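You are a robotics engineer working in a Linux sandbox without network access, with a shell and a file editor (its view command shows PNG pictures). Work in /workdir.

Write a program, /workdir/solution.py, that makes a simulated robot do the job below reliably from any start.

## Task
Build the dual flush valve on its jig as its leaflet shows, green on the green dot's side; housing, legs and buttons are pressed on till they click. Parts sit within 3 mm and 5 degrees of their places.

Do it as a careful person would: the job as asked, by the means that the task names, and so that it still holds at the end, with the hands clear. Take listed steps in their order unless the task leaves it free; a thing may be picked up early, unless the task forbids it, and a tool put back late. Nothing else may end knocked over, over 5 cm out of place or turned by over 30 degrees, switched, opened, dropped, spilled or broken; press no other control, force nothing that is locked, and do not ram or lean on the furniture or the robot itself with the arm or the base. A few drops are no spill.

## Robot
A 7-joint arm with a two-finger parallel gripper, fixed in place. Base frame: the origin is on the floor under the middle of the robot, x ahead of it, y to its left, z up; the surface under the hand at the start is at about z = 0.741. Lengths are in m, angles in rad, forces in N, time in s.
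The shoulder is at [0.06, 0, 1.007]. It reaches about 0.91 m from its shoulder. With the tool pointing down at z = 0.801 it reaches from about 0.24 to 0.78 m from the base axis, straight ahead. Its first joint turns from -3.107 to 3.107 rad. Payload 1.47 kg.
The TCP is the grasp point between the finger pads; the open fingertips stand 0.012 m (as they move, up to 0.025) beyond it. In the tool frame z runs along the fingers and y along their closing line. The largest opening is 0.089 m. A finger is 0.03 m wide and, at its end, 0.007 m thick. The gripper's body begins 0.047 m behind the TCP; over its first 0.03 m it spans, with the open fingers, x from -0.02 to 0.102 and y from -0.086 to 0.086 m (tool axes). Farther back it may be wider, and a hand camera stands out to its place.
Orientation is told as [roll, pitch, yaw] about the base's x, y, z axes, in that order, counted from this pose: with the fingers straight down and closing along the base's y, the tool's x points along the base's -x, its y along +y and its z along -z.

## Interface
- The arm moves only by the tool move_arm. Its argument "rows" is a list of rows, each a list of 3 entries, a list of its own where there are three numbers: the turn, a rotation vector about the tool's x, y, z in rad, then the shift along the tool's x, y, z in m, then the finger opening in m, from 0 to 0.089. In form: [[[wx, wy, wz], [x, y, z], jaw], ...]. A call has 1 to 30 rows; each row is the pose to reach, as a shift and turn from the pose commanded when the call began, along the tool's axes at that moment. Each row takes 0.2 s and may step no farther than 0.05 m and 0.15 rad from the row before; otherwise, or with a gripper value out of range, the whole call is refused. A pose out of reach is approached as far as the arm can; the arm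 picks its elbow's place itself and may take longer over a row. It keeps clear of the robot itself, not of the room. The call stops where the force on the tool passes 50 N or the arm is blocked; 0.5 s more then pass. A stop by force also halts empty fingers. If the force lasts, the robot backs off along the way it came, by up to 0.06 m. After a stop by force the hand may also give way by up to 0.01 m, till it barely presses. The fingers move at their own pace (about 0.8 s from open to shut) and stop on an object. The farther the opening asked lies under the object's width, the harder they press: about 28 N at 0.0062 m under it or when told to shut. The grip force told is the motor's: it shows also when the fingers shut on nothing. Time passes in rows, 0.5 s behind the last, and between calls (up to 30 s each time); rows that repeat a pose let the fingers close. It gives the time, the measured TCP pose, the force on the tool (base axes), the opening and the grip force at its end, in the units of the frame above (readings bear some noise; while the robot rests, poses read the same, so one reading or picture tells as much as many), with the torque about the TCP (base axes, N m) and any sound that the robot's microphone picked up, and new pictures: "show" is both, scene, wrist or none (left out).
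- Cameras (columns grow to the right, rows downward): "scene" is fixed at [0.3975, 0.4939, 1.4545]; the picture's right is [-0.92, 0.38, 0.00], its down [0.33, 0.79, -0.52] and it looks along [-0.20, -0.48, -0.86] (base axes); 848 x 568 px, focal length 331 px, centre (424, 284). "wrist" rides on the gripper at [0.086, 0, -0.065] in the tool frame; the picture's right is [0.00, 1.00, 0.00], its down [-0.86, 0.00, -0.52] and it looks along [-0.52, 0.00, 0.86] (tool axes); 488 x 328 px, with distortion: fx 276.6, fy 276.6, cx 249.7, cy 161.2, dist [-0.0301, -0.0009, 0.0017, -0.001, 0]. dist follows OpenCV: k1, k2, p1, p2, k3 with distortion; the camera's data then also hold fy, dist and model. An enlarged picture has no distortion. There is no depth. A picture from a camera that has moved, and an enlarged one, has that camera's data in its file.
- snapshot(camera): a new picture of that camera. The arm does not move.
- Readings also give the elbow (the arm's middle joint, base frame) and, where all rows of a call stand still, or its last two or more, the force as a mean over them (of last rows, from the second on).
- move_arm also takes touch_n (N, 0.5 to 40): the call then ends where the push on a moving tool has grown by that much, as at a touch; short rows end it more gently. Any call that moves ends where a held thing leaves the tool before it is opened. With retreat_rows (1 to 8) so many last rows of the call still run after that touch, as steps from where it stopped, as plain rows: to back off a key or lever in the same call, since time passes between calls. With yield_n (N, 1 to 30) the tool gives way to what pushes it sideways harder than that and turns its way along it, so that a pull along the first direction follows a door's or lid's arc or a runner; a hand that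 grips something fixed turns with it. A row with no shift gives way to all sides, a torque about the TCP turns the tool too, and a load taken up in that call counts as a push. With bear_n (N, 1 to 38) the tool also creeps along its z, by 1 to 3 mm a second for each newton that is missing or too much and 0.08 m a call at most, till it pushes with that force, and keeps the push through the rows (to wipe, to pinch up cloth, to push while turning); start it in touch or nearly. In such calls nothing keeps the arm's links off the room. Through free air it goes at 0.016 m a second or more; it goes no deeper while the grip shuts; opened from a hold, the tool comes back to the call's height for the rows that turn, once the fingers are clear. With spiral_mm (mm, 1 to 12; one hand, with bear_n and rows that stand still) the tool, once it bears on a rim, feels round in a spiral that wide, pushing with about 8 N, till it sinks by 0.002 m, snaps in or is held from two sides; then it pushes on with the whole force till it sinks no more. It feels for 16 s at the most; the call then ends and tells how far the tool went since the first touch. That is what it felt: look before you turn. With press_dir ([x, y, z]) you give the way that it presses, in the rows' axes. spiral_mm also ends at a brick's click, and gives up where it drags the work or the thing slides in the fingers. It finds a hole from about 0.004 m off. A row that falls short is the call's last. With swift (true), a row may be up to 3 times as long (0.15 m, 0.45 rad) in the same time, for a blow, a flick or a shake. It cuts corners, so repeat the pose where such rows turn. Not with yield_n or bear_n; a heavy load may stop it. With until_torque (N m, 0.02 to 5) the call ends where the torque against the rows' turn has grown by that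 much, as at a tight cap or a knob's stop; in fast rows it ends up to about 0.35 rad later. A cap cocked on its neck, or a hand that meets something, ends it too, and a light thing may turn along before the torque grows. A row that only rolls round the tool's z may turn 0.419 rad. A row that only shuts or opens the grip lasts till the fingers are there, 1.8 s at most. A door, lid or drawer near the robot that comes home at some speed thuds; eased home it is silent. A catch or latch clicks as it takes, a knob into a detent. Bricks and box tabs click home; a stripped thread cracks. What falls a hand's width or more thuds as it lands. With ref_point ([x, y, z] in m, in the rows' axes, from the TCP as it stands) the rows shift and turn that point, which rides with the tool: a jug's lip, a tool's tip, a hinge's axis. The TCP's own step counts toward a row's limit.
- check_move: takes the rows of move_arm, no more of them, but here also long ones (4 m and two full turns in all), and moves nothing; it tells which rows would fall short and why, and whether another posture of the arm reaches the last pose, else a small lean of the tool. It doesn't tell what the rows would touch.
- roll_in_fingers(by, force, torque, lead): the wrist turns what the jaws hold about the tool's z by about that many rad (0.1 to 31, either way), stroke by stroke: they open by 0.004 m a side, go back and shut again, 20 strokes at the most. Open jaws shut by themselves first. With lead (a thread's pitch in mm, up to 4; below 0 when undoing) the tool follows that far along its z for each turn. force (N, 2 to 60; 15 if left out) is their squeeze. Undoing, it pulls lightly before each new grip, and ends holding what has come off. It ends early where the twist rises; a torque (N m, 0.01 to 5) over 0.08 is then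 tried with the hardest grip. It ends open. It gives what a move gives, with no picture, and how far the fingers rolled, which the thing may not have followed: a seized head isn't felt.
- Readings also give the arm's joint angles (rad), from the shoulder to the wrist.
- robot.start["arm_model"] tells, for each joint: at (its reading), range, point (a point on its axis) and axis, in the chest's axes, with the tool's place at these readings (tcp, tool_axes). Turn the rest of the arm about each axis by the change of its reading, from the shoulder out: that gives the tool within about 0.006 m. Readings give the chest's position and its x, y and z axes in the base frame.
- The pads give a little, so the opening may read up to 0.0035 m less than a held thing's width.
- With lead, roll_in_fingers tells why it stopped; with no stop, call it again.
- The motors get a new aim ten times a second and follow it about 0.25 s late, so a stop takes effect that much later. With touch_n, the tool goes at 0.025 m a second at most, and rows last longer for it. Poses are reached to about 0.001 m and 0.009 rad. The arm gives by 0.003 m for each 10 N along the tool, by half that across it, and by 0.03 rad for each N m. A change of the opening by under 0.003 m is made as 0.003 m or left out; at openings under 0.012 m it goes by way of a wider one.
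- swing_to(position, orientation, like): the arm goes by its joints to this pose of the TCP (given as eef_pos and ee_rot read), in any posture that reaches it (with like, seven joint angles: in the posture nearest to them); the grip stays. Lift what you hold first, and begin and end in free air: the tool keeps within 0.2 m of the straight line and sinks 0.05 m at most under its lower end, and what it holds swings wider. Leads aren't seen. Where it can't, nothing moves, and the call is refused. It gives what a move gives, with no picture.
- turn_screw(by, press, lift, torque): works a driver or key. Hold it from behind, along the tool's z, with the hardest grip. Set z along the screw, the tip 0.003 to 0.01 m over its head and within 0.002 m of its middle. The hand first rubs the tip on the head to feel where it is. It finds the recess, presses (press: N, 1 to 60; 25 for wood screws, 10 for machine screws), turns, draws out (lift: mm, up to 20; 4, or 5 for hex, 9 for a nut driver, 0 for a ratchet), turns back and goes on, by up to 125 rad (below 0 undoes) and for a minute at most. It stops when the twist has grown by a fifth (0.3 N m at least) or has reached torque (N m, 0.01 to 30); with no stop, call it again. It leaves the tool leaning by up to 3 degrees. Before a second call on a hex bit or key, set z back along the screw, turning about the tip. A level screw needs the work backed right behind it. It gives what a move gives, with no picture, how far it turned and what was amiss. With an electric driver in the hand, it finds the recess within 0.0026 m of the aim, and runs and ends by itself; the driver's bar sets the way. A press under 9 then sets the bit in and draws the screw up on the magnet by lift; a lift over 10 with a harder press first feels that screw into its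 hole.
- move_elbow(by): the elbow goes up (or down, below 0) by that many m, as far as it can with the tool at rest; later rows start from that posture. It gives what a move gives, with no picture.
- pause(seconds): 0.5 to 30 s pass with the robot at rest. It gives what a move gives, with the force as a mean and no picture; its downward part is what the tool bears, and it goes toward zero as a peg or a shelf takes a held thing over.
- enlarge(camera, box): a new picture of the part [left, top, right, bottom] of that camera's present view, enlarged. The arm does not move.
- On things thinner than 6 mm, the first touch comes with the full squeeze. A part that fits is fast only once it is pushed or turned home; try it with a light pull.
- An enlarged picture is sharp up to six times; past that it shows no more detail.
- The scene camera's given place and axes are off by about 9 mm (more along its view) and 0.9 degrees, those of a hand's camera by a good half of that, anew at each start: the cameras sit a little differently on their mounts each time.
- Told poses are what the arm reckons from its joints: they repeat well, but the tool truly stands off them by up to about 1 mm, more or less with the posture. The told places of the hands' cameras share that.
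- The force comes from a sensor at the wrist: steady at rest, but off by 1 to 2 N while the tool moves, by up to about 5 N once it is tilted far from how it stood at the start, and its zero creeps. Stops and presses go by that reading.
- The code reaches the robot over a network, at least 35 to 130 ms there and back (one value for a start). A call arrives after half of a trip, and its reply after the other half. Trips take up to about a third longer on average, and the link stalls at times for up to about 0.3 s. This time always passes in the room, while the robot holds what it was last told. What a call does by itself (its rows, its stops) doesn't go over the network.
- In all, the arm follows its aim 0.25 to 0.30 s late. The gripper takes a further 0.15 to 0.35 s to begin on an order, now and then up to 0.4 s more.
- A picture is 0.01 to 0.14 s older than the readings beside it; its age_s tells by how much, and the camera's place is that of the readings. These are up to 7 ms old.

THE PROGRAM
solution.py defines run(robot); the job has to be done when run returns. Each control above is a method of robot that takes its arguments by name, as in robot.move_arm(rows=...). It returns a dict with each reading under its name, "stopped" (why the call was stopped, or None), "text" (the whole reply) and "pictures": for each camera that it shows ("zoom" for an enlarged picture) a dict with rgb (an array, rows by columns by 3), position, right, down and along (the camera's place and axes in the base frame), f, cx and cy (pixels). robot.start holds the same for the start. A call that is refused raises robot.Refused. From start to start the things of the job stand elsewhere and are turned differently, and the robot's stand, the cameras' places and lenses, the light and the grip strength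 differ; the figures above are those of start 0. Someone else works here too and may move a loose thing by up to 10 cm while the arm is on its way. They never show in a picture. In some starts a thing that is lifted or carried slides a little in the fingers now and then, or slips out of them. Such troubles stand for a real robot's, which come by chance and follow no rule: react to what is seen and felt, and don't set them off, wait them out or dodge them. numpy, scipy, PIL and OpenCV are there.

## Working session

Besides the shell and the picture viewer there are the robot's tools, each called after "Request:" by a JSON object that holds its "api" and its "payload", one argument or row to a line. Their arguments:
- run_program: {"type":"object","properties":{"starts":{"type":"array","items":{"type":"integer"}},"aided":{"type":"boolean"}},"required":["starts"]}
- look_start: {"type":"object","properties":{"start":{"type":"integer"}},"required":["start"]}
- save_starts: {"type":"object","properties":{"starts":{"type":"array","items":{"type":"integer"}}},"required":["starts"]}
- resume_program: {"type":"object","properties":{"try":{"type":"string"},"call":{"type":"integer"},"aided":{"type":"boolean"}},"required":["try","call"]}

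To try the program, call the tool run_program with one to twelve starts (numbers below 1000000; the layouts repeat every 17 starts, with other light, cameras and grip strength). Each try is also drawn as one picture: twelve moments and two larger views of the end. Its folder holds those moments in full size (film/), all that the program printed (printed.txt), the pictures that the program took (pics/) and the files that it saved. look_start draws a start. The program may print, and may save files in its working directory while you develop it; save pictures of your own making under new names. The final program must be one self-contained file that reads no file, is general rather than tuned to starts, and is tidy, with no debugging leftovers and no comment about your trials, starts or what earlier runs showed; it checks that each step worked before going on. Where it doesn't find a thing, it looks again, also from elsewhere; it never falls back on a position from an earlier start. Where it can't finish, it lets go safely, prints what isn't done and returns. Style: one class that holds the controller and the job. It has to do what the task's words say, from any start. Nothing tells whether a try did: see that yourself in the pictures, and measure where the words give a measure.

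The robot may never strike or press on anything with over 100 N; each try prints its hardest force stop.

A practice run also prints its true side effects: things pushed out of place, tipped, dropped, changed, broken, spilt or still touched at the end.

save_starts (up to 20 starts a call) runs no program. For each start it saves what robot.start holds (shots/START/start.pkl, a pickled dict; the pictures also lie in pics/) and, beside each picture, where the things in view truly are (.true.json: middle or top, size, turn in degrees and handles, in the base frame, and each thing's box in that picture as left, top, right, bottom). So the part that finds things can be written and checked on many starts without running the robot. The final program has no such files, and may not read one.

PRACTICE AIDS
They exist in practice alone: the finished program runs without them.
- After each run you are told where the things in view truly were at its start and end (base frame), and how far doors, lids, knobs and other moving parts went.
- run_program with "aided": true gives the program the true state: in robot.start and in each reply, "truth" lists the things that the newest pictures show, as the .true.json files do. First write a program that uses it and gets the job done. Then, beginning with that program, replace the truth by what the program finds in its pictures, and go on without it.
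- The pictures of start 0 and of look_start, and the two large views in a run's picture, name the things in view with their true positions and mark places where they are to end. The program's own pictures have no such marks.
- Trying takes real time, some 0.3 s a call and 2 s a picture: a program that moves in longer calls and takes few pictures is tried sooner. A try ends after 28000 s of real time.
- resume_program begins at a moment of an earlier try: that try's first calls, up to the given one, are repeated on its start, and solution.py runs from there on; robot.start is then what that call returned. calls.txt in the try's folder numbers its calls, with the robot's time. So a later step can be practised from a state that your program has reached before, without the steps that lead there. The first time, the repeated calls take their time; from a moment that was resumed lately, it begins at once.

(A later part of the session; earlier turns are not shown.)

```bash
cd /workdir; cat src/1_head.py src/2_shapes.py
```

```text
"""Builds the dual flush valve on its jig, in the order of its leaflet.

Things are found and measured by fitting edge models to the hand camera's pictures.
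Lengths are in mm, angles in rad, and poses are 4 x 4 matrices.
"""
from itertools import product
from types import SimpleNamespace as Record

import cv2
import numpy as np
from numpy.linalg import inv, norm
from scipy import fft, ndimage
from scipy.spatial import ConvexHull
from scipy.spatial.transform import Rotation


# ---------------------------------------------------------------- geometry

def rigid(shift=(0, 0, 0), turn=(0, 0, 0)):
    pose = np.eye(4)
    pose[:3, :3] = Rotation.from_rotvec(turn).as_matrix()
    pose[:3, 3] = shift
    return pose


def upright(place, yaw=0.0):
    return rigid(place, (0, 0, yaw))


def carry(pose, points):
    return np.asarray(points, float) @ pose[:3, :3].T + pose[:3, 3]


def twist(pose):
    """The shift and the rotation vector of a pose, as six numbers."""
    return np.r_[pose[:3, 3], Rotation.from_matrix(pose[:3, :3]).as_rotvec()]


def apart(pose, other):
    """How far two poses differ; a turn counts as its arc at 100 mm."""
    return norm(twist(inv(pose) @ other) * (1, 1, 1, 100, 100, 100))


def raised(pose, by):
    return rigid((0, 0, by)) @ pose


def yaw_of(pose):
    """The heading of a pose, told by its y axis."""
    return np.arctan2(-pose[0, 1], pose[1, 1])


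def tilt_of(pose):
    return np.arccos(np.clip(pose[2, 2], -1, 1))


def lowest(pose, points):
    return carry(pose, points)[:, 2].min()


def tool_pose(place, yaw, pitch=0.0):
    """Fingers down; a positive pitch swings them towards the camera's side."""
    return upright(place, yaw) @ rigid(turn=(0, pitch + np.pi, 0))


def lean_and_yaw(tool):
    """A tool's orientation as a lean about a level axis that follows a turn about the vertical."""
    axis = np.cross((0, 0, -1), tool[:3, 2])
    lean = unit(axis) * np.arctan2(norm(axis), -tool[2, 2])
    return lean, yaw_of(rigid(turn=-lean) @ tool)


def wrap(angle):
    return (angle + np.pi) % (2 * np.pi) - np.pi


def unit(vectors):
    return vectors / np.maximum(norm(vectors, axis=-1, keepdims=True), 1e-9)


def circle(x, y, z, radius, count):
    angles = np.linspace(0, 2 * np.pi, count, endpoint=False)
    return np.c_[x + radius * np.cos(angles), y + radius * np.sin(angles), np.full(count, z)]


def rectangle(half_x, half_y, z):
    corners = [(-half_x, -half_y, z), (half_x, -half_y, z), (half_x, half_y, z), (-half_x, half_y, z)]
    return list(zip(corners, corners[1:] + corners[:1]))


# ---------------------------------------------------------------- shapes

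def shape(rings=(), lines=(), posts=(), boxes=(), spots=None, mirror=False, underside=(), tint="grey"):
    """A thing in its own frame, with z up from its foot.

    rings (x, y, z, radius) and lines (from, to) are its edges, and the rings of its underside show only
    once it has fallen over. posts (x, y, radius, low, high) and boxes (low corner, high corner) are its
    body, tint is the body's colour and spots are points by their colour. The flanks of a mirror-bright
    thing show its surroundings and give no edges.
    """
    return Record(rings=rings, lines=lines, posts=posts, boxes=boxes, spots=spots or {}, mirror=mirror,
                  underside=underside, tint=tint)


def from_all_sides(form):
    """A shape with the edges that it shows when it lies in any way."""
    lines = [line for start, end in form.lines
             for line in ((start, end), ((*start[:2], 0), (*end[:2], 0)), ((*start[:2], 0), start))]
    return shape([*form.rings, *form.underside], lines, form.posts, form.boxes, form.spots, tint=form.tint)


def rod_shape(radius, colour):
    return shape(rings=[(0, 0, 73, radius - 1), (0, 0, 1, radius), (0, 0, 0, radius - 1)],
                 posts=[(0, 0, radius, 1, 72)], spots={colour: [(0, 0, z) for z in range(30, 71, 10)]}, tint=colour)


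def button_shape(radius, colour):
    return shape(rings=[(0, 0, 24, radius - 1.5), (0, 0, 24.2, 0.45 * radius), (0, 0, 22.4, radius)],
                 underside=[(0, 0, 10, radius), (0, 0, 0.5, radius), (0, 0, 0, 0.35 * radius)],
                 posts=[(0, 0, radius, 0, 22.4)], mirror=True, spots={colour: circle(0, 0, 24, 0.15 * radius, 5)})


SHAPES = {
    "jig": shape(
        rings=[(-58, -50, 30, 7), (58, -50, 30, 7), (0, 0, 38.8, 54.15), (0, 0, 43.6, 20.7), (0, 0, 43.6, 23.75),
               (-43, 0, 56.8, 4.85), (43, 0, 56.8, 4.85), (-43, 0, 57.6, 9), (43, 0, 57.6, 9), (0, 0, 77.6, 5)],
        lines=rectangle(74.8, 64.8, 29), underside=[(0, 0, 30, 54)],
        posts=[(0, 0, 54, 30, 38.8), (-43, 0, 9, 40, 56.8), (43, 0, 9, 40, 56.8), (0, 0, 5, 40, 77.6)],
        boxes=[((-75, -65, 0), (75, 65, 29.2))],
        spots={"green": circle(-58, -50, 30, 3, 5), "blue": circle(58, -50, 30, 3, 5),
               "white": circle(0, 0, 40, 31, 12)}),
    "block": shape(
        lines=rectangle(90, 20, 23), boxes=[((-90, -20, 0), (90, 20, 23))],
        spots={"wood": [(x, y, 23) for x in (-80, -46, 0, 46, 80) for y in (-13, 13)]}),
    "leaflet": shape(
        lines=[((-210, 37, 265), (-210, -96, 2)), ((-210, -96, 2), (210, -96, 2)), ((210, -96, 2), (210, 37, 265))],
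        boxes=[((-211, z / 2 - 96, z), (211, z / 2 - 78, z + 14)) for z in range(0, 266, 14)]
        + [((-211, -90, 0), (211, 97, 4)), ((-140, -20, 0), (140, 75, 150))]),
    "bench": shape(boxes=[((77, 216, 159), (243, 229, 173)), ((144, 210, 150), (176, 245, 182)),
                          ((122, 238, 125), (198, 300, 215)), ((87, 255, 205), (233, 400, 252)),
                          ((-600, 288, 0), (700, 400, 125)), ((315, 288, 125), (700, 400, 330)),
                          ((452, -100, 0), (630, 25, 85)), ((580, 100, 0), (700, 288, 270))]),
    "seal ring": shape(
        rings=[(0, 0, 7.3, 20), (0, 0, 8, 8.9), (0, 0, 0.7, 20)], posts=[(0, 0, 20, 0.7, 7.3)],
        underside=[(0, 0, 0, 8.9)], spots={"red": circle(0, 0, 8, 14.5, 8)}, tint="red"),
    "plunger": shape(
        rings=[(0, 0, 83.6, 11), (0, 0, 85, 5.55), (0, 0, 4.5, 20), (0, 0, 0.5, 20)],
        underside=[(0, 0, 0, 6.5)], posts=[(0, 0, 20, 0.5, 4.5), (0, 0, 11, 5, 83.6)],
        spots={"white": np.r_[circle(0, 0, 85, 8, 6), circle(0, 0, 4, 16, 6)]}),
    "float": shape(
        rings=[(0, 0, 29.1, 21), (0, 0, 28.5, 11.6), (0, 0, 1, 21)], posts=[(0, 0, 21, 1, 28.5)],
        underside=[(0, 0, 0, 13), (0, 0, 30, 13)], spots={"yellow": circle(0, 0, 30, 16.5, 8)}, tint="yellow"),
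    "ring weight": shape(
        rings=[(0, 0, 12, 16.4), (0, 0, 12, 12.9)], posts=[(0, 0, 17, 0, 11.4)], mirror=True,
        underside=[(0, 0, 0, 16.4), (0, 0, 0, 12.9)], spots={"grey": circle(0, 0, 12, 14.6, 8)}),
    "housing": shape(
        rings=[(0, 0, 64.1, 28), (0, 0, 64.4, 11.7), (0, 0, 0.5, 28)], posts=[(0, 0, 28, 0.5, 64.1)],
        underside=[(0, 0, 0, 25), (0, 0, 5, 28), (0, 0, 21, 28)], spots={"grey": circle(0, 0, 65, 20, 8)}),
    "leg": shape(
        rings=[(0, 0, 120, 2.5), (0, 0, 118, 4.5), (0, 0, 101.4, 7), (0, 0, 20, 7), (0, 0, 19.6, 9), (0, 0, 15.4, 9),
               (0, 0, 2, 4.5)],
        posts=[(0, 0, 4.5, 2, 15), (0, 0, 9, 15.4, 19.6), (0, 0, 7, 20, 101.4), (0, 0, 4.5, 102, 118)],
        spots={"white": [(0, 0, z) for z in (50, 70, 90, 110, 119)]}),
    "bridge": shape(
        rings=[(-43, 0, 16, 5.05), (43, 0, 16, 5.05), (-18, 0, 16, 4.5), (18, 0, 16, 3.5),
               (-30, -11, 16.2, 4), (30, -11, 16.2, 4)],
        underside=[(-43, 0, 0, 5.05), (43, 0, 0, 5.05), (-18, 0, 0, 4.5), (18, 0, 0, 3.5)],
        lines=rectangle(56, 18, 16), boxes=[((-56, -18, 0), (56, 18, 16))],
        spots={"green": circle(-30, -11, 16, 1, 5), "blue": circle(30, -11, 16, 1, 5)}),
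    "green rod": rod_shape(4, "green"),
    "blue rod": rod_shape(3, "blue"),
    "bezel": shape(
        rings=[(-18, 0, 13, 14.5), (18, 0, 13, 11), (-18, 0, 3, 4.6), (18, 0, 3, 3.6)],
        underside=[(-18, 0, 0, 4.7), (18, 0, 0, 3.7)],
        lines=rectangle(37, 19, 13), boxes=[((-37, -19, 0), (37, 19, 3))], mirror=True,
        spots={"grey": [(x, y, 13) for x in (-32, 2, 32) for y in (-14, 14)]}),
    "green button": button_shape(13.5, "green"),
    "blue button": button_shape(10, "blue"),
}

# Bounds of log(red / green) and log(blue / green) in a white-balanced picture.
COLOURS = {
    "red": ((0.55, 9), (-9, 0.3)), "yellow": ((0, 0.45), (-9, -0.6)), "wood": ((0.08, 0.6), (-1, -0.15)),
    "green": ((-9, -0.3), (-9, -0.3)), "blue": ((-9, -0.12), (0.25, 9)),
    "white": ((-0.13, 0.13), (-0.16, 0.16)), "grey": ((-0.19, 0.2), (-0.2, 0.3)),
}


def fingertip(opening):
    """How far the fingertips stand beyond the TCP; they swing on links."""
    return np.sqrt(54.7 ** 2 - (opening / 2 - 9.5) ** 2) - 29.7


def tip_corners(opening):
    return list(product((-14, 14), (-opening / 2 - 10, opening / 2 + 10), [fingertip(opening)]))


def finger_edges(opening):
    """The fingertips' edges as the hand camera sees them, in the tool frame."""
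    half, tip = opening / 2, fingertip(opening)
    lines = np.array([((16, half + 2, tip - 2.75), (16, half + 7, tip - 2.75)),
                      ((16, half + 7.05, tip - 3), (16, half + 7.05, tip - 19)),
                      ((12, half, tip - 1.7), (-12, half, tip - 1.7)),
                      ((-15, half, tip - 5), (-15, half, tip - 22))])
    return shape(lines=[*lines, *(lines * (1, -1, 1))])


def hand_shape(opening):
    """The fingers, their links and the gripper's body, in the tool frame."""
    half, tip = opening / 2, fingertip(opening)
    side = [((-16, half, tip - 42), (16, half + 7.5, tip)),
            ((-13, half + 5, tip - 50), (13, half + 15, tip - 20)),
            ((-18, half + 3, -70), (18, half + 25, tip - 42)),
            ((-10, half, -110), (10, max(half + 44, 56), tip - 58))]
    other_side = [((low[0], -high[1], low[2]), (high[0], -low[1], high[2])) for low, high in side]
    body = [((-24, -52, -80), (24, 52, -47)), ((-35, -53, -140), (35, 53, -80)), ((-58, -18, -126), (-30, 18, -86))]
    return shape(boxes=side + other_side + body, posts=[(0, 0, 46, -295, -140)])


CAMERA_SHAPE = shape(boxes=[((68, -16, -103), (110, 16, -58)), ((58, -7, -125), (85, 7, -95)),
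                            ((35, -7, -145), (62, 7, -108))])


def surface(form):
    """Points all over a shape's body."""
    points = [circle(*ring, 12) for ring in form.rings] + [np.linspace(*line, 12) for line in form.lines]
    for x, y, radius, low, high in form.posts:
        points += [circle(x, y, z, radius, int(radius) + 8) for z in np.linspace(low, high, int(high - low) // 8 + 2)]
        points += [circle(x, y, high, inner, int(inner) + 4) for inner in np.arange(6, radius - 4, 8)]
    for low, high in np.array(form.boxes, float):
        counts = ((high - low) / (5 if norm(high - low) < 210 else 16)).astype(int) + 2
        grid = np.stack(np.meshgrid(*map(np.linspace, low, high, counts)), -1).reshape(-1, 3)
        points.append(grid[((grid == low) | (grid == high)).any(1)])
    return np.vstack(points)


def box_corners(boxes):
    return np.array([corner for box in boxes for corner in product(*zip(*box))], float)


def distance(form, points):
    """The least distance of any of the points from a shape's body."""
    gaps = [norm(points - np.clip(points, low, high), axis=1) for low, high in form.boxes]
    gaps += [np.hypot(np.maximum(norm(points[:, :2] - (x, y), axis=1) - radius, 0),
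                      points[:, 2] - np.clip(points[:, 2], low, high)) for x, y, radius, low, high in form.posts]
    return np.min(gaps, initial=50)


def part(form, width, top, hold, seat, entry, guides, x=0, clicks=False, slot=None, drop=0, reversible=False):
    """How a part is handled.

    It is gripped across its width with the fingertips at the height hold. On the jig its foot goes to
    (x, 0, seat); it first meets its guides with its foot at the height entry, and where the fingers
    cannot follow, it is let go by drop above its seat. slot is its place in the drilled block.
    """
    return Record(form=SHAPES[form], width=width, top=top, hold=hold, seat=rigid((x, 0, seat)), stroke=entry - seat,
                  guides=guides, clicks=clicks, slot=slot and rigid(slot), drop=drop, reversible=reversible,
                  peg=slot is not None, round=not SHAPES[form].lines, middle=rigid((0, 0, top / 2)))


PARTS = {
    "seal ring": part("seal ring", 40, 8, 1.5, 40, 80, ["jig"], drop=2.5, reversible=True),
    "plunger": part("plunger", 22, 85, 55, 48, 80, ["jig"]),
    "float": part("float", 42, 30, 15, 53, 133, ["plunger"], reversible=True),
    "ring weight": part("ring weight", 34, 12, 2, 83, 133, ["plunger"], reversible=True),
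    "housing": part("housing", 56, 65, 38, 40, 133, ["plunger"], clicks=True),
    "first leg": part("leg", 14, 120, 78, 43, 58, ["jig"], x=-43, clicks=True, slot=(-69, 0, 8)),
    "second leg": part("leg", 14, 120, 78, 43, 58, ["jig"], x=43, clicks=True, slot=(-23, 0, 8)),
    "bridge": part("bridge", 36, 16, 2, 145, 163, ["first leg", "second leg"]),
    "green rod": part("green rod", 8, 73, 57.5, 105, 161, ["bridge"], x=-18, slot=(23, 0, 5), reversible=True),
    "blue rod": part("blue rod", 6, 73, 57.5, 105, 161, ["bridge"], x=18, slot=(69, 0, 5), reversible=True),
    "bezel": part("bezel", 38, 13, 2, 161, 178, ["bridge"]),
    "green button": part("green button", 27, 24, 11, 168, 178, ["bezel"], x=-18, clicks=True),
    "blue button": part("blue button", 20, 24, 11, 168, 178, ["bezel"], x=18, clicks=True),
}
SHAPES.update({name: spec.form for name, spec in PARTS.items()})
SURFACES = {name: surface(form) for name, form in SHAPES.items()}
HAND_CORNERS = box_corners(CAMERA_SHAPE.boxes + hand_shape(0).boxes[-3:])


def turned_over(spec, pose):
    return pose @ rigid((0, 0, spec.top), (0, np.pi, 0))


def stances(spec):
    """The ways that a part can be set down by fingers that close along y.

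    Each comes with the width to grip and the quarter turns that it is short of standing upright.
    """
    for on_side, quarters in product([0] if spec.round else [0, 1], range(4)):
        pose = rigid(turn=(0, quarters * np.pi / 2, 0)) @ rigid(turn=(on_side * np.pi / 2, 0, 0))
        yield Record(pose=pose, width=spec.top if on_side else spec.width,
                     short=1 if quarters % 2 else 2 if quarters or on_side else 0)
```

```bash
cd /workdir; cat src/3_vision.py
```

```text
# ---------------------------------------------------------------- vision

def make_view(picture):
    """A distortion-free picture with the camera's told pose; `pose` takes the calibrated one."""
    told = rigid(1000 * np.asarray(picture["position"]))
    told[:3, :3] = Rotation.from_matrix(np.c_[picture["right"], picture["down"], picture["along"]]).as_matrix()
    rgb = cv2.GaussianBlur(picture["rgb"].astype(np.float32), (0, 0), 0.7)
    image = 20 * np.sqrt(rgb + 10)
    grain = np.percentile(norm(np.diff(image, axis=1), axis=2), 40)
    return Record(rgb=rgb, image=image, grain=max(grain, 0.6), told=told, pose=told, f=picture["f"],
                  centre=np.array([picture["cx"], picture["cy"]]) - 0.5, blockers=[])


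def stitch(pictures):
    """Joins enlarged pictures that were taken from one place."""
    f = pictures[0]["f"]
    lows = np.array([(-p["cx"] / p["f"], -p["cy"] / p["f"]) for p in pictures]) * f
    sizes = np.array([np.array(p["rgb"].shape[1::-1]) / p["f"] for p in pictures]) * f
    size = tuple(((lows + sizes).max(0) - lows.min(0)).astype(int))
    total = 1e-6
    for picture, low in zip(pictures, lows):
        scale, rgb = f / picture["f"], picture["rgb"]
        weight = np.outer(np.bartlett(rgb.shape[0]), np.bartlett(rgb.shape[1]))[..., None]
        placing = np.c_[scale * np.eye(2), low - lows.min(0) + (scale - 1) / 2]
        total = total + cv2.warpAffine(np.dstack([rgb * weight, weight]), placing, size)
    cx, cy = -lows.min(0)
    return {**pictures[0], "rgb": total[..., :3] / total[..., 3:], "cx": cx, "cy": cy}


def project(view, points):
    local = carry(inv(view.pose), points)
    return local[..., :2] / np.maximum(local[..., 2:], 1) * view.f + view.centre


def in_picture(view, points):
    pixels = project(view, points)
    return ((pixels > 3) & (pixels < np.array(view.rgb.shape[1::-1]) - 4)).all(-1)


def sample(image, pixels):
    return cv2.remap(image, pixels.astype(np.float32), None, cv2.INTER_CUBIC, borderMode=cv2.BORDER_REPLICATE)


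def edge_points(form, eye=None, pitch=1.5):
    """Points and tangents of a shape's edges; given an eye, also of its flanks' outline."""
    points, tangents, lines = [], [], list(form.lines)
    for x, y, z, radius in form.rings:
        ring = circle(x, y, z, radius, max(24, int(2 * np.pi * radius / pitch)))
        points.append(ring)
        tangents.append(np.cross((0, 0, 1), ring - (x, y, z)) / radius)
    counts = [max(3, int(norm(np.subtract(*line)) / pitch)) for line in lines]
    for x, y, radius, low, high in form.posts if eye is not None and not form.mirror else ():
        away = np.hypot(eye[0] - x, eye[1] - y)
        if high - low > 10 and away > radius + 10:
            for sign in (-1, 1):
                angle = np.arctan2(eye[1] - y, eye[0] - x) + sign * np.arccos(radius / away)
                at = (x + radius * np.cos(angle), y + radius * np.sin(angle))
                lines.append(((*at, low), (*at, high)))
                counts.append(int(min(high - low, 20 + radius) / pitch))
    for (start, end), count in zip(np.array(lines, float), counts):
        points.append(np.linspace(start, end, count + 2)[1:-1])
        tangents.append(np.tile(unit(end - start), (count, 1)))
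    return np.vstack(points), np.vstack(tangents)


def hidden(form, pose, points, eye, margin):
    """Which points lie behind or in a shape's body, grown by margin, as seen from the eye (or one eye each)."""
    points, eye = carry(inv(pose), points), carry(inv(pose), eye)
    rays = eye - points + 1e-9
    result = np.zeros(len(points), bool)
    for low, high in form.boxes:
        cuts = np.sort([(np.subtract(low, margin) - points) / rays, (np.add(high, margin) - points) / rays], axis=0)
        result |= np.maximum(cuts[0].max(1), 0) < np.minimum(cuts[1].min(1), 1)
    for x, y, radius, low, high in form.posts:
        offsets, flat = points[:, :2] - (x, y), (rays[:, :2] ** 2).sum(1)
        middle = -(offsets * rays[:, :2]).sum(1) / flat
        half = np.sqrt(np.maximum(middle ** 2 - ((offsets ** 2).sum(1) - (radius + margin) ** 2) / flat, 0))
        cuts = np.sort((np.array([[low - margin], [high + margin]]) - points[:, 2]) / rays[:, 2], axis=0)
        result |= np.maximum(np.maximum(cuts[0], middle - half), 0) < np.minimum(np.minimum(cuts[1], middle + half), 1)
    return result


def in_sight(view, points, others=()):
    seen = in_picture(view, points)
    for form, pose in [*view.blockers, *others]:
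        seen &= ~hidden(form, pose, points, view.pose[:3, 3], 1.0)
    return seen


def edge_profiles(view, form, pose, reach, others=()):
    """The picture's contrast across each visible edge point, out to reach on either side."""
    eye = view.pose[:3, 3]
    points, tangents = edge_points(form, carry(inv(pose), eye))
    points, tangents = carry(pose, points), tangents @ pose[:3, :3].T
    facing = ~hidden(form, pose, points, eye, -0.3)
    seen = facing & in_sight(view, points, others)
    if seen.sum() < 8:
        return None
    points, tangents = points[seen], tangents[seen]
    normals = unit(np.cross(tangents, points - eye))
    pixel = np.median((points - eye) @ view.pose[:3, 2]) / view.f
    count = int(2 * reach / pixel) + 6
    offsets = np.arange(-count, count + 1) * pixel / 2
    across = points[:, None] + offsets[:, None] * normals[:, None]
    strips = sum(sample(view.image, project(view, across + step * pixel * tangents[:, None])) for step in (-1, 0, 1))
    contrast = norm(strips[:, 2:] - strips[:, :-2], axis=2) / (3 * view.grain)
    return Record(points=points, normals=normals, offsets=offsets[1:-1], contrast=contrast, pixel=pixel,
                  share=seen.sum() / facing.sum())


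def nearest_edges(profiles, window):
    """For each edge point: the offset of the likeliest edge in the picture, and the trust in it."""
    before, peak, after = profiles.contrast[:, :-2], profiles.contrast[:, 1:-1], profiles.contrast[:, 2:]
    offsets = profiles.offsets[1:-1] + profiles.pixel / 4 * np.clip(
        (after - before) / np.maximum(2 * peak - before - after, 1e-6), -1, 1)
    window = max(window, 0.8 * profiles.pixel)
    trust = ((peak >= before) & (peak > after)) * peak ** 2 / (peak ** 2 + 12) * np.exp(-(offsets / window) ** 2 / 2)
    best = np.arange(len(trust)), trust.argmax(1)
    return offsets[best], trust[best]


def leverage(profiles, frame):
    """How far each edge point moves across its edge for each shift and turn of the frame."""
    points, normals = carry(inv(frame), profiles.points), profiles.normals @ frame[:3, :3]
    return np.c_[normals, np.cross(points, normals)]


def nudged(pose, frame, change):
    return frame @ rigid(change[:3], change[3:]) @ inv(frame) @ pose


def coarse_change(view, form, pose, frame, spans, others):
    """The change of pose within +-spans at which the edges meet the most contrast."""
    first = edge_profiles(view, form, pose, 0, others)
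    if first is None:
        return np.zeros(6)
    levers = leverage(first, frame)
    profiles = edge_profiles(view, form, pose, (np.abs(levers) @ spans).max(), others)
    counts = np.minimum(np.abs(levers).max(0) * spans / max(0.35, 0.7 * first.pixel), 14).astype(int)
    changes = np.array(list(product(*(np.arange(-n, n + 1) / max(n, 1) * s for n, s in zip(counts, spans)))))
    strength = ndimage.gaussian_filter1d(profiles.contrast / (profiles.contrast + 8), 0.4 / first.pixel, axis=1)
    scores = np.zeros(len(changes))
    for lever, row in zip(levers, strength):
        scores += row[np.rint(changes @ lever * 2 / first.pixel).astype(int) + len(row) // 2]
    return changes[np.argmax(scores * (1 - 0.03 * ((changes / (spans + 1e-9)) ** 2).sum(1)))]


def fit(views, form, pose, spans, spreads, frame=None, others=()):
    """Fits a shape to pictures.

    The search covers +-spans and is then refined, held to the first guess by the spreads; both are
    shifts and turns of the frame. Gives the pose, the share of the visible edges that the pictures
    bear out (support), the share of the edges that is visible, and the count of their points.
    """
    frame = pose if frame is None else frame
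    total = coarse_change(views[0], form, pose, frame, np.array(spans, float), others)
    prior = np.diag(1 / np.maximum(spreads, 1e-5) ** 2)
    found = trusts = []
    for window in (0.8, 0.6, 0.4, 0.3, 0.3):
        moved, moved_frame = nudged(pose, frame, total), nudged(frame, frame, total)
        found = [p for p in (edge_profiles(view, form, moved, 2 * window, others) for view in views) if p]
        if not found:
            return Record(pose=pose, support=0.0, share=0.0, count=0)
        normal, right, trusts = prior.copy(), -prior @ total, []
        for profiles in found:
            offsets, trust = nearest_edges(profiles, window)
            levers = leverage(profiles, moved_frame)
            weighted = levers.T * trust / (0.2 + profiles.pixel) ** 2
            normal += weighted @ levers
            right += weighted @ offsets
            trusts.append(trust)
        total = total + np.linalg.solve(normal, right)
    trust = np.concatenate(trusts)
    return Record(pose=nudged(pose, frame, total), support=trust.mean(), share=max(p.share for p in found),
                  count=len(trust))


def spot_colours(view, points, others=()):
    points = points[in_sight(view, points, others)]
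    return sample(view.rgb, project(view, points)[None])[0] + 4 if len(points) else None


def has_colour(rgb, colour, white):
    red, green, blue = np.moveaxis(np.log(np.maximum(rgb, 1) / white), -1, 0)
    return np.all([(low <= tint) & (tint <= high)
                   for tint, (low, high) in zip((red - green, blue - green), COLOURS[colour])], axis=0)


def colours_agree(view, form, pose, white, others=()):
    """Whether a shape's spots have their colours; with no white given, its own white spots set the balance."""
    if white is None:
        white = np.median(sample(view.rgb, project(view, carry(pose, form.spots["white"]))[None])[0] + 4, axis=0)
    seen = {colour: spot_colours(view, carry(pose, points), others) for colour, points in form.spots.items()}
    return all(rgb is None or has_colour(rgb, colour, white).mean() >= 0.5 for colour, rgb in seen.items())


def edge_field(image, faint):
    """An image's edges as complex numbers with twice the gradient's angle, and a size that levels off at 1."""
    field = ((np.gradient(image, axis=1) + 1j * np.gradient(image, axis=0)) ** 2).sum(2)
    return field / (np.abs(field) + faint ** 2)


def proposals(view, form, foot, yaws, count, cell=1.25):
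    """Likely upright poses of a shape at a given height: its level edges are correlated with the picture."""
    rows, columns = view.rgb.shape[:2]
    corners = np.c_[(np.array(list(product((0, columns), (0, rows)))) - view.centre) / view.f, np.ones(4)]
    rays, eye = corners @ view.pose[:3, :3].T, view.pose[:3, 3]
    ground = upright((*eye[:2], foot), np.arctan2(view.pose[1, 0], view.pose[0, 0]))
    seen = np.clip(carry(inv(ground), eye + rays * (foot - eye[2]) / np.minimum(rays[:, 2:], -0.1)), -480, 480)
    axes = [low + cell * np.arange(fft.next_fast_len(int((high - low) / cell) + 2))
            for low, high in zip(seen.min(0)[:2], seen.max(0)[:2])]
    x, y = np.meshgrid(*axes)
    points, tangents = edge_points(form, pitch=cell)
    points, tangents = points[points[:, 2] > 2], tangents[points[:, 2] > 2]
    levels, spectra = np.round(points[:, 2] / 4), {}
    for level in np.unique(levels):
        plane = carry(ground, np.dstack([x, y, np.full(x.shape, points[levels == level, 2].mean())]))
        field = edge_field(sample(view.image, project(view, plane)), 7 * view.grain)
        spectra[level] = fft.fft2(field * in_picture(view, plane))
    best, best_yaw = np.zeros(x.shape), np.zeros(x.shape)
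    for yaw in yaws:
        cells = np.rint(carry(upright((0, 0, 0), yaw), points) / cell).astype(int)
        slants = -((tangents[:, 0] + 1j * tangents[:, 1]) * np.exp(1j * yaw)) ** 2 / len(points)
        spectrum = 0
        for level, picture in spectra.items():
            template, at = np.zeros(x.shape, np.complex64), levels == level
            np.add.at(template, (cells[at, 1] % x.shape[0], cells[at, 0] % x.shape[1]), slants[at])
            spectrum = spectrum + picture * np.conj(fft.fft2(template))
        score = fft.ifft2(spectrum).real
        best_yaw[score > best] = yaw
        best = np.maximum(best, score)
    peaks = np.flatnonzero((best == ndimage.maximum_filter(best, 13)) & (best > 0.18))
    peaks = peaks[np.argsort(-best.flat[peaks])[:count]]
    return [ground @ upright((x.flat[i], y.flat[i], 0), best_yaw.flat[i]) for i in peaks]


def detect(view, form, table, white, height_span=0):
    """The fits of an upright thing that a picture bears out in outline and colour, best first."""
    length = max((abs(start[0]) for start, _ in form.lines), default=0)
    turn = 4 / length if length else 0
    yaws, halves = (np.arange(0, np.pi, turn), (0, np.pi)) if length else ([0], [0])
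    spans = np.array([3, 3, height_span, 0, 0, turn])
    fits = [fit([view], form, pose @ upright((0, 0, 0), half), spans, 3 * spans)
            for pose in proposals(view, form, table, yaws, 8) for half in halves]
    fits = [f for f in fits if f.support > 0.45 and f.share > 0.6 and colours_agree(view, form, f.pose, white)]
    return sorted(fits, key=lambda f: -f.support)


def clues(view, tint, white, known, table):
    """Maps of a picture: the edges that no known thing accounts for, a colour, and what the hand leaves free."""
    pixel = (view.pose[2, 3] - table) / view.f
    explained, free = np.zeros(view.rgb.shape[:2], np.uint8), np.ones(view.rgb.shape[:2], np.uint8)
    for form, pose in known:
        edges = edge_profiles(view, from_all_sides(form), pose, 0) if form.spots else None
        for centre in project(view, edges.points) if edges else ():
            cv2.circle(explained, np.rint(centre).astype(int), int(2.2 / pixel), 1, -1)
    for form, pose in view.blockers:
        for box in form.boxes[:8]:
            cv2.fillConvexPoly(free, cv2.convexHull(project(view, carry(pose, box_corners([box]))).astype(int)), 0)
    free = ndimage.minimum_filter(free, 7, mode="constant")
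    return Record(edges=edge_field(view.image, 4 * view.grain) * free * (1 - explained), free=free, pixel=pixel,
                  colour=has_colour(view.rgb + 4, tint, white) * free)


def likeness(view, maps, form, poses, blur):
    """For many poses of a shape at once, how well a picture's blurred clues match its edges and its colour."""
    spread = blur / maps.pixel
    edges = spread * ndimage.gaussian_filter(maps.edges, spread, truncate=2.5)
    edges, colour = edges / (np.abs(edges) + 0.7), ndimage.gaussian_filter(1.0 * maps.colour, spread / 3)
    body = surface(form)
    body = body.mean(0) + 0.75 * (body - body.mean(0))[np.linspace(0, len(body) - 1, 16).astype(int)]
    points, tangents = edge_points(form, (400, 0, 0))
    points, tangents = points[::len(points) // 48], tangents[::len(points) // 48]
    scores = []
    for local in np.array_split((inv(view.pose) @ poses).astype(np.float32), len(poses) // 4000 + 1):
        eyes = -np.einsum("nij,ni->nj", local[:, :3, :3], local[:, :3, 3])
        if not form.lines:
            facing = Rotation.from_rotvec(np.outer(np.arctan2(eyes[:, 1], eyes[:, 0]), (0, 0, 1)))
            local[:, :3, :3], eyes = local[:, :3, :3] @ facing.as_matrix(), facing.inv().apply(eyes)
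        x, y, z = np.moveaxis(local[:, :3, :3] @ np.float32(np.r_[points, points + tangents, body].T) + local[:, :3, 3:], 1, 0)
        pixels = (x + 1j * y) * (view.f / z) + np.complex64(complex(*view.centre + 0.5))
        cells = np.ravel_multi_index((pixels.imag.astype(int), pixels.real.astype(int)), edges.shape, mode="clip")
        on_edges, ahead, on_body = np.split(np.arange(cells.shape[1]), (len(points), 2 * len(points)))
        slants = (pixels[:, ahead] - pixels[:, on_edges]) ** 2
        weights = np.sqrt(np.abs(slants))
        if len(poses) < 50000:
            weights *= ~hidden(form, np.eye(4), np.tile(points, (len(eyes), 1)), np.repeat(eyes, len(points), axis=0),
                               -0.3).reshape(weights.shape)
        match = -(edges.flat[cells[:, on_edges]] * slants.conj()).real / (np.abs(slants) + 1e-6)
        match += 0.2 * (maps.free.flat[cells[:, on_edges]] == 0)
        tinted = np.maximum(colour.flat[cells[:, on_body]], maps.free.flat[cells[:, on_body]] == 0).mean(1)
        scores.append((match * weights).sum(1) / (weights.sum(1) + 1e-6) * np.minimum(0.3 + tinted, 1))
    return np.concatenate(scores)


def sift(views, maps, form, middles, middle, random):
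    """Breeds a crowd of guesses at a fallen part's pose down to the likeliest few, best first.

    The guesses are poses of the part's middle.
    """
    size = norm(surface(form) - middle[:3, 3], axis=1).max()
    for blur, kin, count in ((3, 4, 600), (3, 4, 300), (2.5, 5, 200), (2, 6, 120), (1.5, 6, 80), (1.2, 6, 60),
                             (1, 6, 50), (1, 1, 6)):
        scores = np.mean([likeness(*both, form, middles @ inv(middle), blur) for both in zip(views, maps)], axis=0)
        kept = []
        for index in np.argsort(-scores)[:20 * count if kin > 1 else None]:
            if len(kept) < count and (norm(middles[kept, :3, 3] - middles[index, :3, 3], axis=1) < 12).sum() < kin:
                kept.append(index)
        best = [Record(pose=middles[index] @ inv(middle), support=scores[index]) for index in kept]
        middles = np.repeat(middles[kept], 6000 // count, axis=0)
        steps = random.normal(0, blur, (len(middles), 6)) * random.random((len(middles), 1))
        steps[::6000 // count] = 0
        middles[:, :3, 3] += steps[:, :3] * (1.3, 1.3, 2)
        middles[:, :3, :3] = Rotation.from_rotvec(steps[:, 3:] * (2.5, 2.5, 1.3) / size).as_matrix() @ middles[:, :3, :3]
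    return best


def scatter(name, supports, count, random):
    """Poses of a part's middle as it might lie or lean on the supporting points."""
    spec = PARTS[name]
    rests = np.array([stance.pose[:3, :3] for stance in stances(spec)])
    if spec.peg:
        rests = rests[1::2]
    leans = random.normal(0, 0.4, (count, 3)) * (random.random((count, 1)) < 0.4)
    middles = np.tile(np.eye(4), (count, 1, 1))
    middles[:, :3, :3] = (Rotation.from_rotvec(np.outer(random.uniform(-np.pi, np.pi, count), (0, 0, 1)))
                          * Rotation.from_rotvec(leans)).as_matrix() @ random.choice(rests, count)
    hull = SURFACES[name][ConvexHull(SURFACES[name]).vertices] - spec.middle[:3, 3]
    middles[:, :3, 3] = random.choice(supports, count)
    middles[:, 2, 3] -= (np.float32(middles[:, 2, :3]) @ np.float32(hull.T)).min(1)
    return middles


def find_leaflet(views, jig):
    """The pose behind the jig at which the leaflet's outline parts bright paper from its surroundings."""
    points, tangents = edge_points(SHAPES["leaflet"], pitch=15)
    inward = np.cross(unit(np.cross(tangents[0], tangents[len(tangents) // 2])), tangents)
    places = np.array(list(product(range(-330, 60, 4), range(165, 260, 3), [0])))
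    best = Record(pose=None, support=0.0)
    for yaw in np.arange(-0.2, 0.21, 0.02):
        steps, counts = 0, 0
        for view in views:
            inner, outer = (carry(jig, carry(upright((0, 0, 0), yaw), points + side * inward) + places[:, None])
                            for side in (4, -4))
            bright, dim = (np.maximum(sample(view.rgb, project(view, at)).min(2), 1) for at in (inner, outer))
            seen = in_picture(view, outer)
            steps, counts = steps + (np.clip(2 * np.log(bright / dim), -1, 1) * seen).sum(1), counts + seen.sum(1)
        scores = steps / (counts + 20)
        if scores.max() > best.support:
            best = Record(pose=jig @ upright(places[scores.argmax()], yaw), support=scores.max())
    return best


def solve_mount(jig, jig_views, finger_views):
    """One step towards the camera's true place on the hand, and the jig's pose, from pictures of both."""
    normal = np.diag(1 / np.array([8, 8, 8, 0.015, 0.015, 0.015, 50, 50, 50, 0.001, 0.001, 1]) ** 2)
    right, supports = np.zeros(12), []
    for view, form, pose in [(v, SHAPES["jig"], jig) for v in jig_views] + [
            (v, finger_edges(v.opening), v.tool) for v in finger_views]:
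        seen = fit([view], form, pose, (6, 6, 6, 0, 0, 0), (20, 20, 20, 0.03, 0.03, 0.03))
        supports.append(seen.support)
        if seen.support > 0.5:
            profiles = edge_profiles(view, form, seen.pose, 1)
            offsets, trust = nearest_edges(profiles, 0.3)
            offsets += ((profiles.points - carry(pose @ inv(seen.pose), profiles.points)) * profiles.normals).sum(1)
            levers = np.c_[-leverage(profiles, view.pose), leverage(profiles, jig) * (pose is jig)]
            weighted = levers.T * trust / (0.2 + profiles.pixel) ** 2 * (0.2 if pose is jig else 1)
            normal += weighted @ levers
            right += weighted @ offsets
    step = np.linalg.solve(normal, right)
    return rigid(step[:3], step[3:6]), jig @ rigid(step[6:9], step[9:]), supports
```

```bash
cd /workdir; sed -n 1,330p src/4_job.py
```

```text
# ---------------------------------------------------------------- the job

ARM_SPAN = 638
LOOK_DOWN = 0.544
HOPS = [(0, 0), (0, 0), (1.5, 0), (-1.5, 0), (0, 1.3), (0, -1.3), (3, 0), (-3, 0),
        (1.8, 1.3), (-1.8, -1.3), (1.8, -1.3), (-1.8, 1.3), (4.5, 0), (-4.5, 0)]
SURVEY_SPOTS = [(-210, -60), (230, -90), (200, 110), (0, -130), (-330, 20), (380, 20), (0, 40), (-150, -190)]


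class Setback(Exception):
    """A step did not work out."""


def crampedness(gap):
    """A cost for leaving little room."""
    return 1.2 * max(12 - gap, 0) + 2.5 * max(5 - gap, 0) if gap > 1 else np.inf


class ValveBuilder:
    def __init__(self, robot):
        self.robot = robot
        start = robot.start
        self.read(start)
        self.jaw = self.opening
        self.shoulder = 1000 * (np.array(start["chest position"]) + start["arm_model"]["point"][0])
        self.lens = start["pictures"]["wrist"]
        self.camera = inv(self.tool) @ make_view(self.lens).told
        self.mount_error = np.eye(4)
        self.white = self.table = None
        self.places = {}
        self.mounted = []
        self.fallen = set()
        self.tried_grips = []
        self.held = self.lost_at = None
        self.clicked = False

    # ------------------------------------------------------------ moving

    def read(self, reply):
        self.tool = tool_pose(1000 * np.array(reply["eef_pos"]), 0)
        self.tool[:3, :3] = Rotation.from_euler("xyz", reply["ee_rot"]).as_matrix() @ self.tool[:3, :3]
        self.opening = 1000 * reply["grip_width"]
        self.force = np.array(reply["wrist_force"])
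        self.last_joint = reply["joint angles"][6]

    def follow(self, poses, **options):
        """Runs through poses, one a row, counted from where the tool is. Tells whether it got through."""
        origin = self.tool
        size = 30 if "touch_n" in options else 22
        for first in range(0, len(poses), size):
            batch = poses[first:first + size]
            steps = [twist(inv(origin) @ pose) for pose in batch]
            reply = self.robot.move_arm(
                rows=[[step[3:].tolist(), (step[:3] / 1000).tolist(), self.jaw / 1000] for step in steps], **options)
            self.read(reply)
            self.clicked |= any(sound in str(reply.get("heard")) for sound in ("snap", "click"))
            self.check_hold(reply["stopped"])
            if reply["stopped"]:
                return False
            origin = batch[-1]
        return True

    def azimuth(self, pose):
        return np.arctan2(*(pose[:2, 3] - self.shoulder[:2])[::-1])

    def wrist_turn(self, tool):
        """About how far the last joint is turned from its middle."""
        turn = wrap(lean_and_yaw(tool)[1] - self.azimuth(tool) - np.pi)
        return wrap(turn + self.last_joint) - self.last_joint if tool is self.tool else turn

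    def line(self, start, goal, step=35):
        """Poses along a straight line, turning the way that the last joint allows."""
        (lean, yaw), (end_lean, _) = lean_and_yaw(start), lean_and_yaw(goal)
        turn = self.wrist_turn(goal) - self.wrist_turn(start) + self.azimuth(goal) - self.azimuth(start)
        shift = goal[:3, 3] - start[:3, 3]
        count = int(max(norm(shift) / step, (abs(turn) + norm(end_lean - lean)) / 0.13)) + 1
        return [rigid(start[:3, 3] + share * shift, lean + share * (end_lean - lean))
                @ tool_pose((0, 0, 0), yaw + share * turn) for share in np.arange(1, count + 1) / count]

    def move(self, goal, step=35, **options):
        return self.follow(self.line(self.tool, goal, step) + [goal], **options)

    def settle(self, goal, point=(0, 0, 0)):
        """Moves, and corrects the tool's place till a point that rides with it lies where the goal puts it."""
        self.move(goal, 8)
        for _ in range(2):
            error = carry(goal, point) - carry(self.tool, point)
            if norm(error[:2]) > 0.6:
                self.move(rigid(0.7 * error) @ self.tool)

    def set_jaw(self, opening):
        self.jaw = float(np.clip(opening, 0, 89))
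        self.follow([self.tool] * 3)

    # ------------------------------------------------------------ planning

    def wrist(self, tool):
        flange = carry(tool, (0, 0, -247))
        outward = flange - self.shoulder
        return flange - 76 * unit(outward - tool[:3, 2] * (outward @ tool[:3, 2]))

    def forearm(self, wrist):
        """The way from the wrist to the elbow, which the arm keeps up."""
        span = self.shoulder - wrist
        upward = unit(np.cross(span, np.cross((0, 0, 1), span)))
        return 0.56 * span + upward * np.sqrt(max(650 ** 2 - span @ span, 0)) / 2

    def overreach(self, tool):
        return norm(self.wrist(tool) - self.shoulder) - ARM_SPAN

    def strain(self, tool):
        """A cost for how near a pose brings the wrist to its limits; it is infinite out of reach."""
        wrist, turn = self.wrist(tool), abs(self.wrist_turn(tool))
        span = self.shoulder - wrist
        bend = np.cross(unit(self.forearm(wrist)), tool[:3, 2]) @ unit(np.cross((0, 0, 1), span))
        if norm(span) > ARM_SPAN or norm(span[:2]) < 130 or bend < 0.25 or turn > 2.9:
            return np.inf
        return 20 * (max(turn - 2.4, 0) + max(0.45 - bend, 0))

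    def drawn_in(self, tool, by=0):
        """A pose moved towards the robot by that much, and further till the arm reaches it."""
        inward = unit((self.shoulder - tool[:3, 3]) * (1, 1, 0))
        while self.overreach(rigid(by * inward) @ tool) > 0 and by < 400:
            by += 5
        return rigid(by * inward) @ tool

    def things(self, *but):
        return [(SHAPES[name], pose) for name, pose in self.places.items() if name not in but]

    def obstacles(self, *but):
        return np.vstack([np.zeros((0, 3))] + [carry(pose, SURFACES[name])
                                               for name, pose in self.places.items() if name not in but])

    def clearance(self, tool, opening, points, held=None):
        """The least gap that the hand, what it holds and the forearm keep from the points and the bench top."""
        local = carry(inv(tool), points)
        local = local[(np.abs(local[:, :2]) < 150).all(1) & (local[:, 2] < 160)]
        wrist = self.wrist(tool)
        gaps = [distance(hand_shape(opening), local), distance(CAMERA_SHAPE, local),
                min(lowest(tool, HAND_CORNERS) - 4, wrist[2] - 60) - self.table]
        if held:
            gaps += [distance(SHAPES[held.name], carry(inv(held.pose), local)),
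                     lowest(tool @ held.pose, SURFACES[held.name]) - self.table]
        hinge = 100 * unit(np.cross(self.shoulder - wrist, tool[:3, 2]))
        for start, axis in ((wrist, self.forearm(wrist)), (wrist - hinge / 2, hinge)):
            along = np.clip((points - start) @ axis / (axis @ axis), 0, 1)
            gaps.append(norm(points - start - along[:, None] * axis, axis=1).min(initial=200) - 52)
        return min(gaps)

    def route(self, start, goal):
        """The corners of the lowest way between two poses that keeps clear of everything known."""
        points, opening = self.obstacles(), max(self.jaw, self.opening)
        ends = [(pose[:3, 3], self.clearance(pose, opening, points, self.held)) for pose in (start, goal)]
        best = Record(spare=-np.inf)
        for rise, back, back_at_goal in sorted(product(range(0, 281, 20), (0, 110), (0, 110)), key=sum):
            height = max(start[2, 3], goal[2, 3]) + rise
            corners = [start, self.drawn_in(raised(start, height - start[2, 3]), back),
                       self.drawn_in(raised(goal, height - goal[2, 3]), back_at_goal), goal]
            spare = np.inf
            for pose in (pose for leg in zip(corners, corners[1:]) for pose in self.line(*leg, step=15)):
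                wanted = min(18, *(0.8 * gap + 0.1 * norm(pose[:2, 3] - place[:2]) for place, gap in ends))
                spare = min(spare, (self.clearance(pose, opening, points, self.held) - wanted) / max(wanted, 2))
                if spare <= best.spare or spare < -0.7:
                    break
            if spare > best.spare:
                best = Record(corners=corners, spare=spare)
            if spare >= 0:
                break
        LOG("   route", rise, back, back_at_goal, round(best.spare, 2), [round(g) for _, g in ends])  #D
        if best.spare < -0.7:
            raise Setback("there is no clear way for the hand")
        return best.corners[1:]

    def travel(self, *goals):
        corners, poses = [self.tool], []
        for goal in goals:
            corners += self.route(corners[-1], goal)
        for start, end in zip(corners, corners[1:]):
            if not np.allclose(start, end):
                poses += self.line(start, end, 25 if self.held else 35) + [end]
        if not self.follow(poses):
            raise Setback("the arm was stopped on its way")
        if apart(self.tool, goals[-1]) > 3:
            self.move(goals[-1])
        if apart(self.tool, goals[-1]) > 8:
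            raise Setback("the arm fell short of its goal")

    def grip_at(self, name, pose, stance, side, pitch, hold):
        """The tool pose that has the pads as near a part's middle as the fingertips allow.

        They stay clear of what the part lies on now, and by hold above its foot once it is in the stance,
        where the hand has the given pitch. Gives None if the pads would then miss the part.
        """
        spec, upended = PARTS[name], pose @ inv(stance.pose)
        tip, tips = fingertip(stance.width), tip_corners(stance.width)
        tool = tool_pose((stance.pose @ spec.middle)[:3, 3], side, pitch) @ rigid((0, 0, 15 - tip))
        foot = lowest(stance.pose, SURFACES[name])
        tool = raised(tool, max(foot + hold - lowest(tool, tips), 0))
        if lowest(tool, HAND_CORNERS) < foot + 8:
            return None
        tool = upended @ tool
        tool = raised(tool, max(max(lowest(pose, SURFACES[name]), self.table) + 0.7 - lowest(tool, tips), 0))
        x, _, z = carry(inv(tool) @ pose, np.linspace((0, 0, 1), (0, 0, spec.top - 1), 100)).T
        return tool if np.minimum(tip - z, 15 - np.abs(x)).max() > 1.2 else None

    def plan_grip(self, name):
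        """How a part is best gripped, so that it can be set upright, or nearer to upright.

        Far, cramped or fallen parts call for a leaning hand. An oblong part may be gripped askew: it then
        turns into line as the fingers close.
        """
        spec, pose = PARTS[name], self.places[name]
        standing = tilt_of(pose) < 0.1
        ends = [pose, turned_over(spec, pose)] if spec.reversible and not standing else [pose]
        spins = np.arange(-12, 12) if spec.round else np.arange(-3, 4) if standing else np.zeros(1)
        holds = [spec.hold] if standing else spec.hold - np.array([15, 27, 39]) if spec.peg else [1.5]
        options = []
        for end, spin, stance in product(ends, spins * np.pi / 12, stances(spec)):
            skew = 0 if spec.round else spin
            turned = end @ upright((0, 0, 0), spin + np.arctan2(end[2, 1], end[2, 0]) * (spec.round and not standing))
            for side, pitch in product((0, np.pi), np.arange(-9, 10) * 0.112):
                tool = turned @ inv(stance.pose) @ tool_pose((0, 0, 0), side, pitch)
                leans = np.array([np.pi - tilt_of(tool), abs(pitch)])
                if leans[0] < 1.05 and not (standing and stance.short):
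                    cost = (8 * (leans + leans ** 2).sum() - 2.5 * pitch + 12 * abs(skew) + 30 * abs(tool[2, 1])
                            + abs(abs(self.wrist_turn(tool)) - np.pi / 2) + 70 * stance.short)
                    options += [(cost + (14 - play) / 4 + (holds[0] - hold) / 6, turned, skew, stance, side, pitch, hold, play)
                                for hold, play in product(holds, (14, 6))]
        points, others = self.obstacles(name), self.things(name)
        body = carry(pose, SURFACES[name])
        points = points[points[:, 2] > body[:, 2].min() + 1]
        best = Record(cost=np.inf)
        for cost, turned, skew, stance, side, pitch, hold, play in sorted(options, key=lambda option: option[0]):
            if cost > best.cost:
                break
            tool = self.grip_at(name, turned, stance, side, pitch, hold)
            opening = (stance.width + 32 * abs(np.sin(skew))) / np.cos(skew) + play
            if tool is None or opening > 89 or cost + self.strain(tool) >= best.cost:
                continue
            lift = 26 if spec.peg and standing else 8
            gap = min(self.clearance(raised(tool, up), opening, points) for up in (0, lift))
            if abs(skew) > 0.1:
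                gap = min(gap, distance(spec.form, carry(inv(turned), points)))
            if cost + crampedness(gap) >= best.cost or self.overreach(raised(tool, lift)) > 0:
                continue
            eye = (tool @ self.camera)[:3, 3]
            cost += sum(12 * (apart(tool, tried) < 40) for tried in self.tried_grips)
            cost += 15 * np.any([hidden(*thing, body[::5], eye, -1) for thing in others], 0).mean()
            rise = body[:, 2].max() + 14 - lowest(tool, tip_corners(stance.width))
            for way_out in (0, 0, rise), rise * tool[:3, 2] / tool[2, 2]:
                above = rigid(way_out) @ tool
                room = min(gap, *(self.clearance(at, opening, points) for at in self.line(tool, above, 12)))
                total = cost + crampedness(room) + max(self.strain(tool), self.strain(above))
                if total < best.cost - 0.5:
                    best = Record(cost=total, tool=tool, above=above, lift=lift, opening=opening, turned=turned,
                                  stance=stance)
                    best.info = (pitch, self.wrist_turn(tool), room, skew, play, norm(way_out[:2]), stance.short, np.pi - tilt_of(tool))  #D
        if best.cost == np.inf:
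            raise Setback(f"the hand cannot get at the {name}")
        LOG("  grip plan", np.array([best.cost, *best.info]))  #D
        return best

    def plan_seat(self, name):
        """The held part's pose on the jig, turned so that the hand has the most room."""
        spec, jig, points = PARTS[name], self.places["jig"], self.obstacles()
        if not spec.round:
            return spec.seat
        options = []
        for yaw in np.arange(16) * np.pi / 8:
            seat = spec.seat @ upright((0, 0, 0), yaw - yaw_of(inv(self.held.pose)))
            tools = [raised(jig @ seat @ inv(self.held.pose), up) for up in (self.let_go_height() + 6, spec.stroke + 30)]
            strain = max(map(self.strain, tools))
            if strain < np.inf:
                gap = min(self.clearance(tool, spec.width + 8, points) for tool in tools)
                cost = (strain + 3 * max(5 - gap, 0) + 4 * abs(np.sin(yaw)) + 0.1 * np.cos(yaw) * spec.seat[0, 3]
                        + 0.3 * abs(self.wrist_turn(tools[0]) - self.wrist_turn(self.tool)))
                options.append(Record(cost=cost, seat=seat))
                options[-1].info = (yaw, gap)  #D
        if not options:
            raise Setback(f"the arm cannot bring the {name} over its seat")
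        best = min(options, key=lambda option: option.cost)
        LOG("  seat plan", np.array([best.cost, *best.info]))  #D
        return best.seat

    def let_go_height(self):
        """How far above its seat the held part has to be let go, as the fingers cannot follow it further."""
        spec = PARTS[self.held.name]
        tips = lowest(inv(self.held.pose), [(x, 0, fingertip(self.opening)) for x in (-15, 15)])
        return spec.stroke + 3 - tips if spec.peg and tips < spec.stroke else spec.drop

    # ------------------------------------------------------------ looking

    def enlarged(self, box):
        return self.robot.enlarge(camera="wrist", box=[int(round(edge)) for edge in box])["pictures"]["zoom"]

    def view_of(self, picture):
        view = make_view(picture)
        view.pose, view.tool, view.opening = view.told @ self.mount_error, self.tool, self.opening
        view.blockers = [(hand_shape(self.opening), self.tool)]
        return view

    def look(self, points=None, margin=12):
        """A picture enlarged round the points, or else the whole picture."""
        size = np.array(self.lens["rgb"].shape[1::-1])
        low, high = np.zeros(2), size
        if points is not None:
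            pixels = project(Record(pose=self.tool @ self.camera @ self.mount_error, f=self.lens["f"],
                                    centre=(self.lens["cx"], self.lens["cy"])), points)
            low, high = np.clip(pixels.min(0) - margin, 0, size), np.clip(pixels.max(0) + margin, 0, size)
            extent = np.minimum(max(*(high - low), size[0] / 6), size)
            low = np.clip((low + high - extent) / 2, 0, size - extent)
            high = low + extent
        return self.view_of(self.enlarged([*low, *high]))

    def look_at(self, name, pose, margin=12):
        return self.look(carry(pose, SURFACES[name]), margin)

    def overview(self):
        """The whole picture at twice its resolution."""
        size = np.tile(self.lens["rgb"].shape[1::-1], 2)
        return self.view_of(stitch([self.enlarged(size * (x, y, x + 0.512, y + 0.512))
                                    for x, y in product((0, 0.488), repeat=2)]))

    def hover(self, place, height):
        """Brings the camera over a place, looking straight down between the open fingers."""
        over = upright((*place[:2], self.table + height))
        tool = tool_pose((0, 0, 0), self.azimuth(over) + np.pi, LOOK_DOWN)
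        tool = self.drawn_in(rigid(over[:3, 3] - (tool @ self.camera)[:3, 3]) @ tool)
        points, self.jaw = self.obstacles(), 89
```

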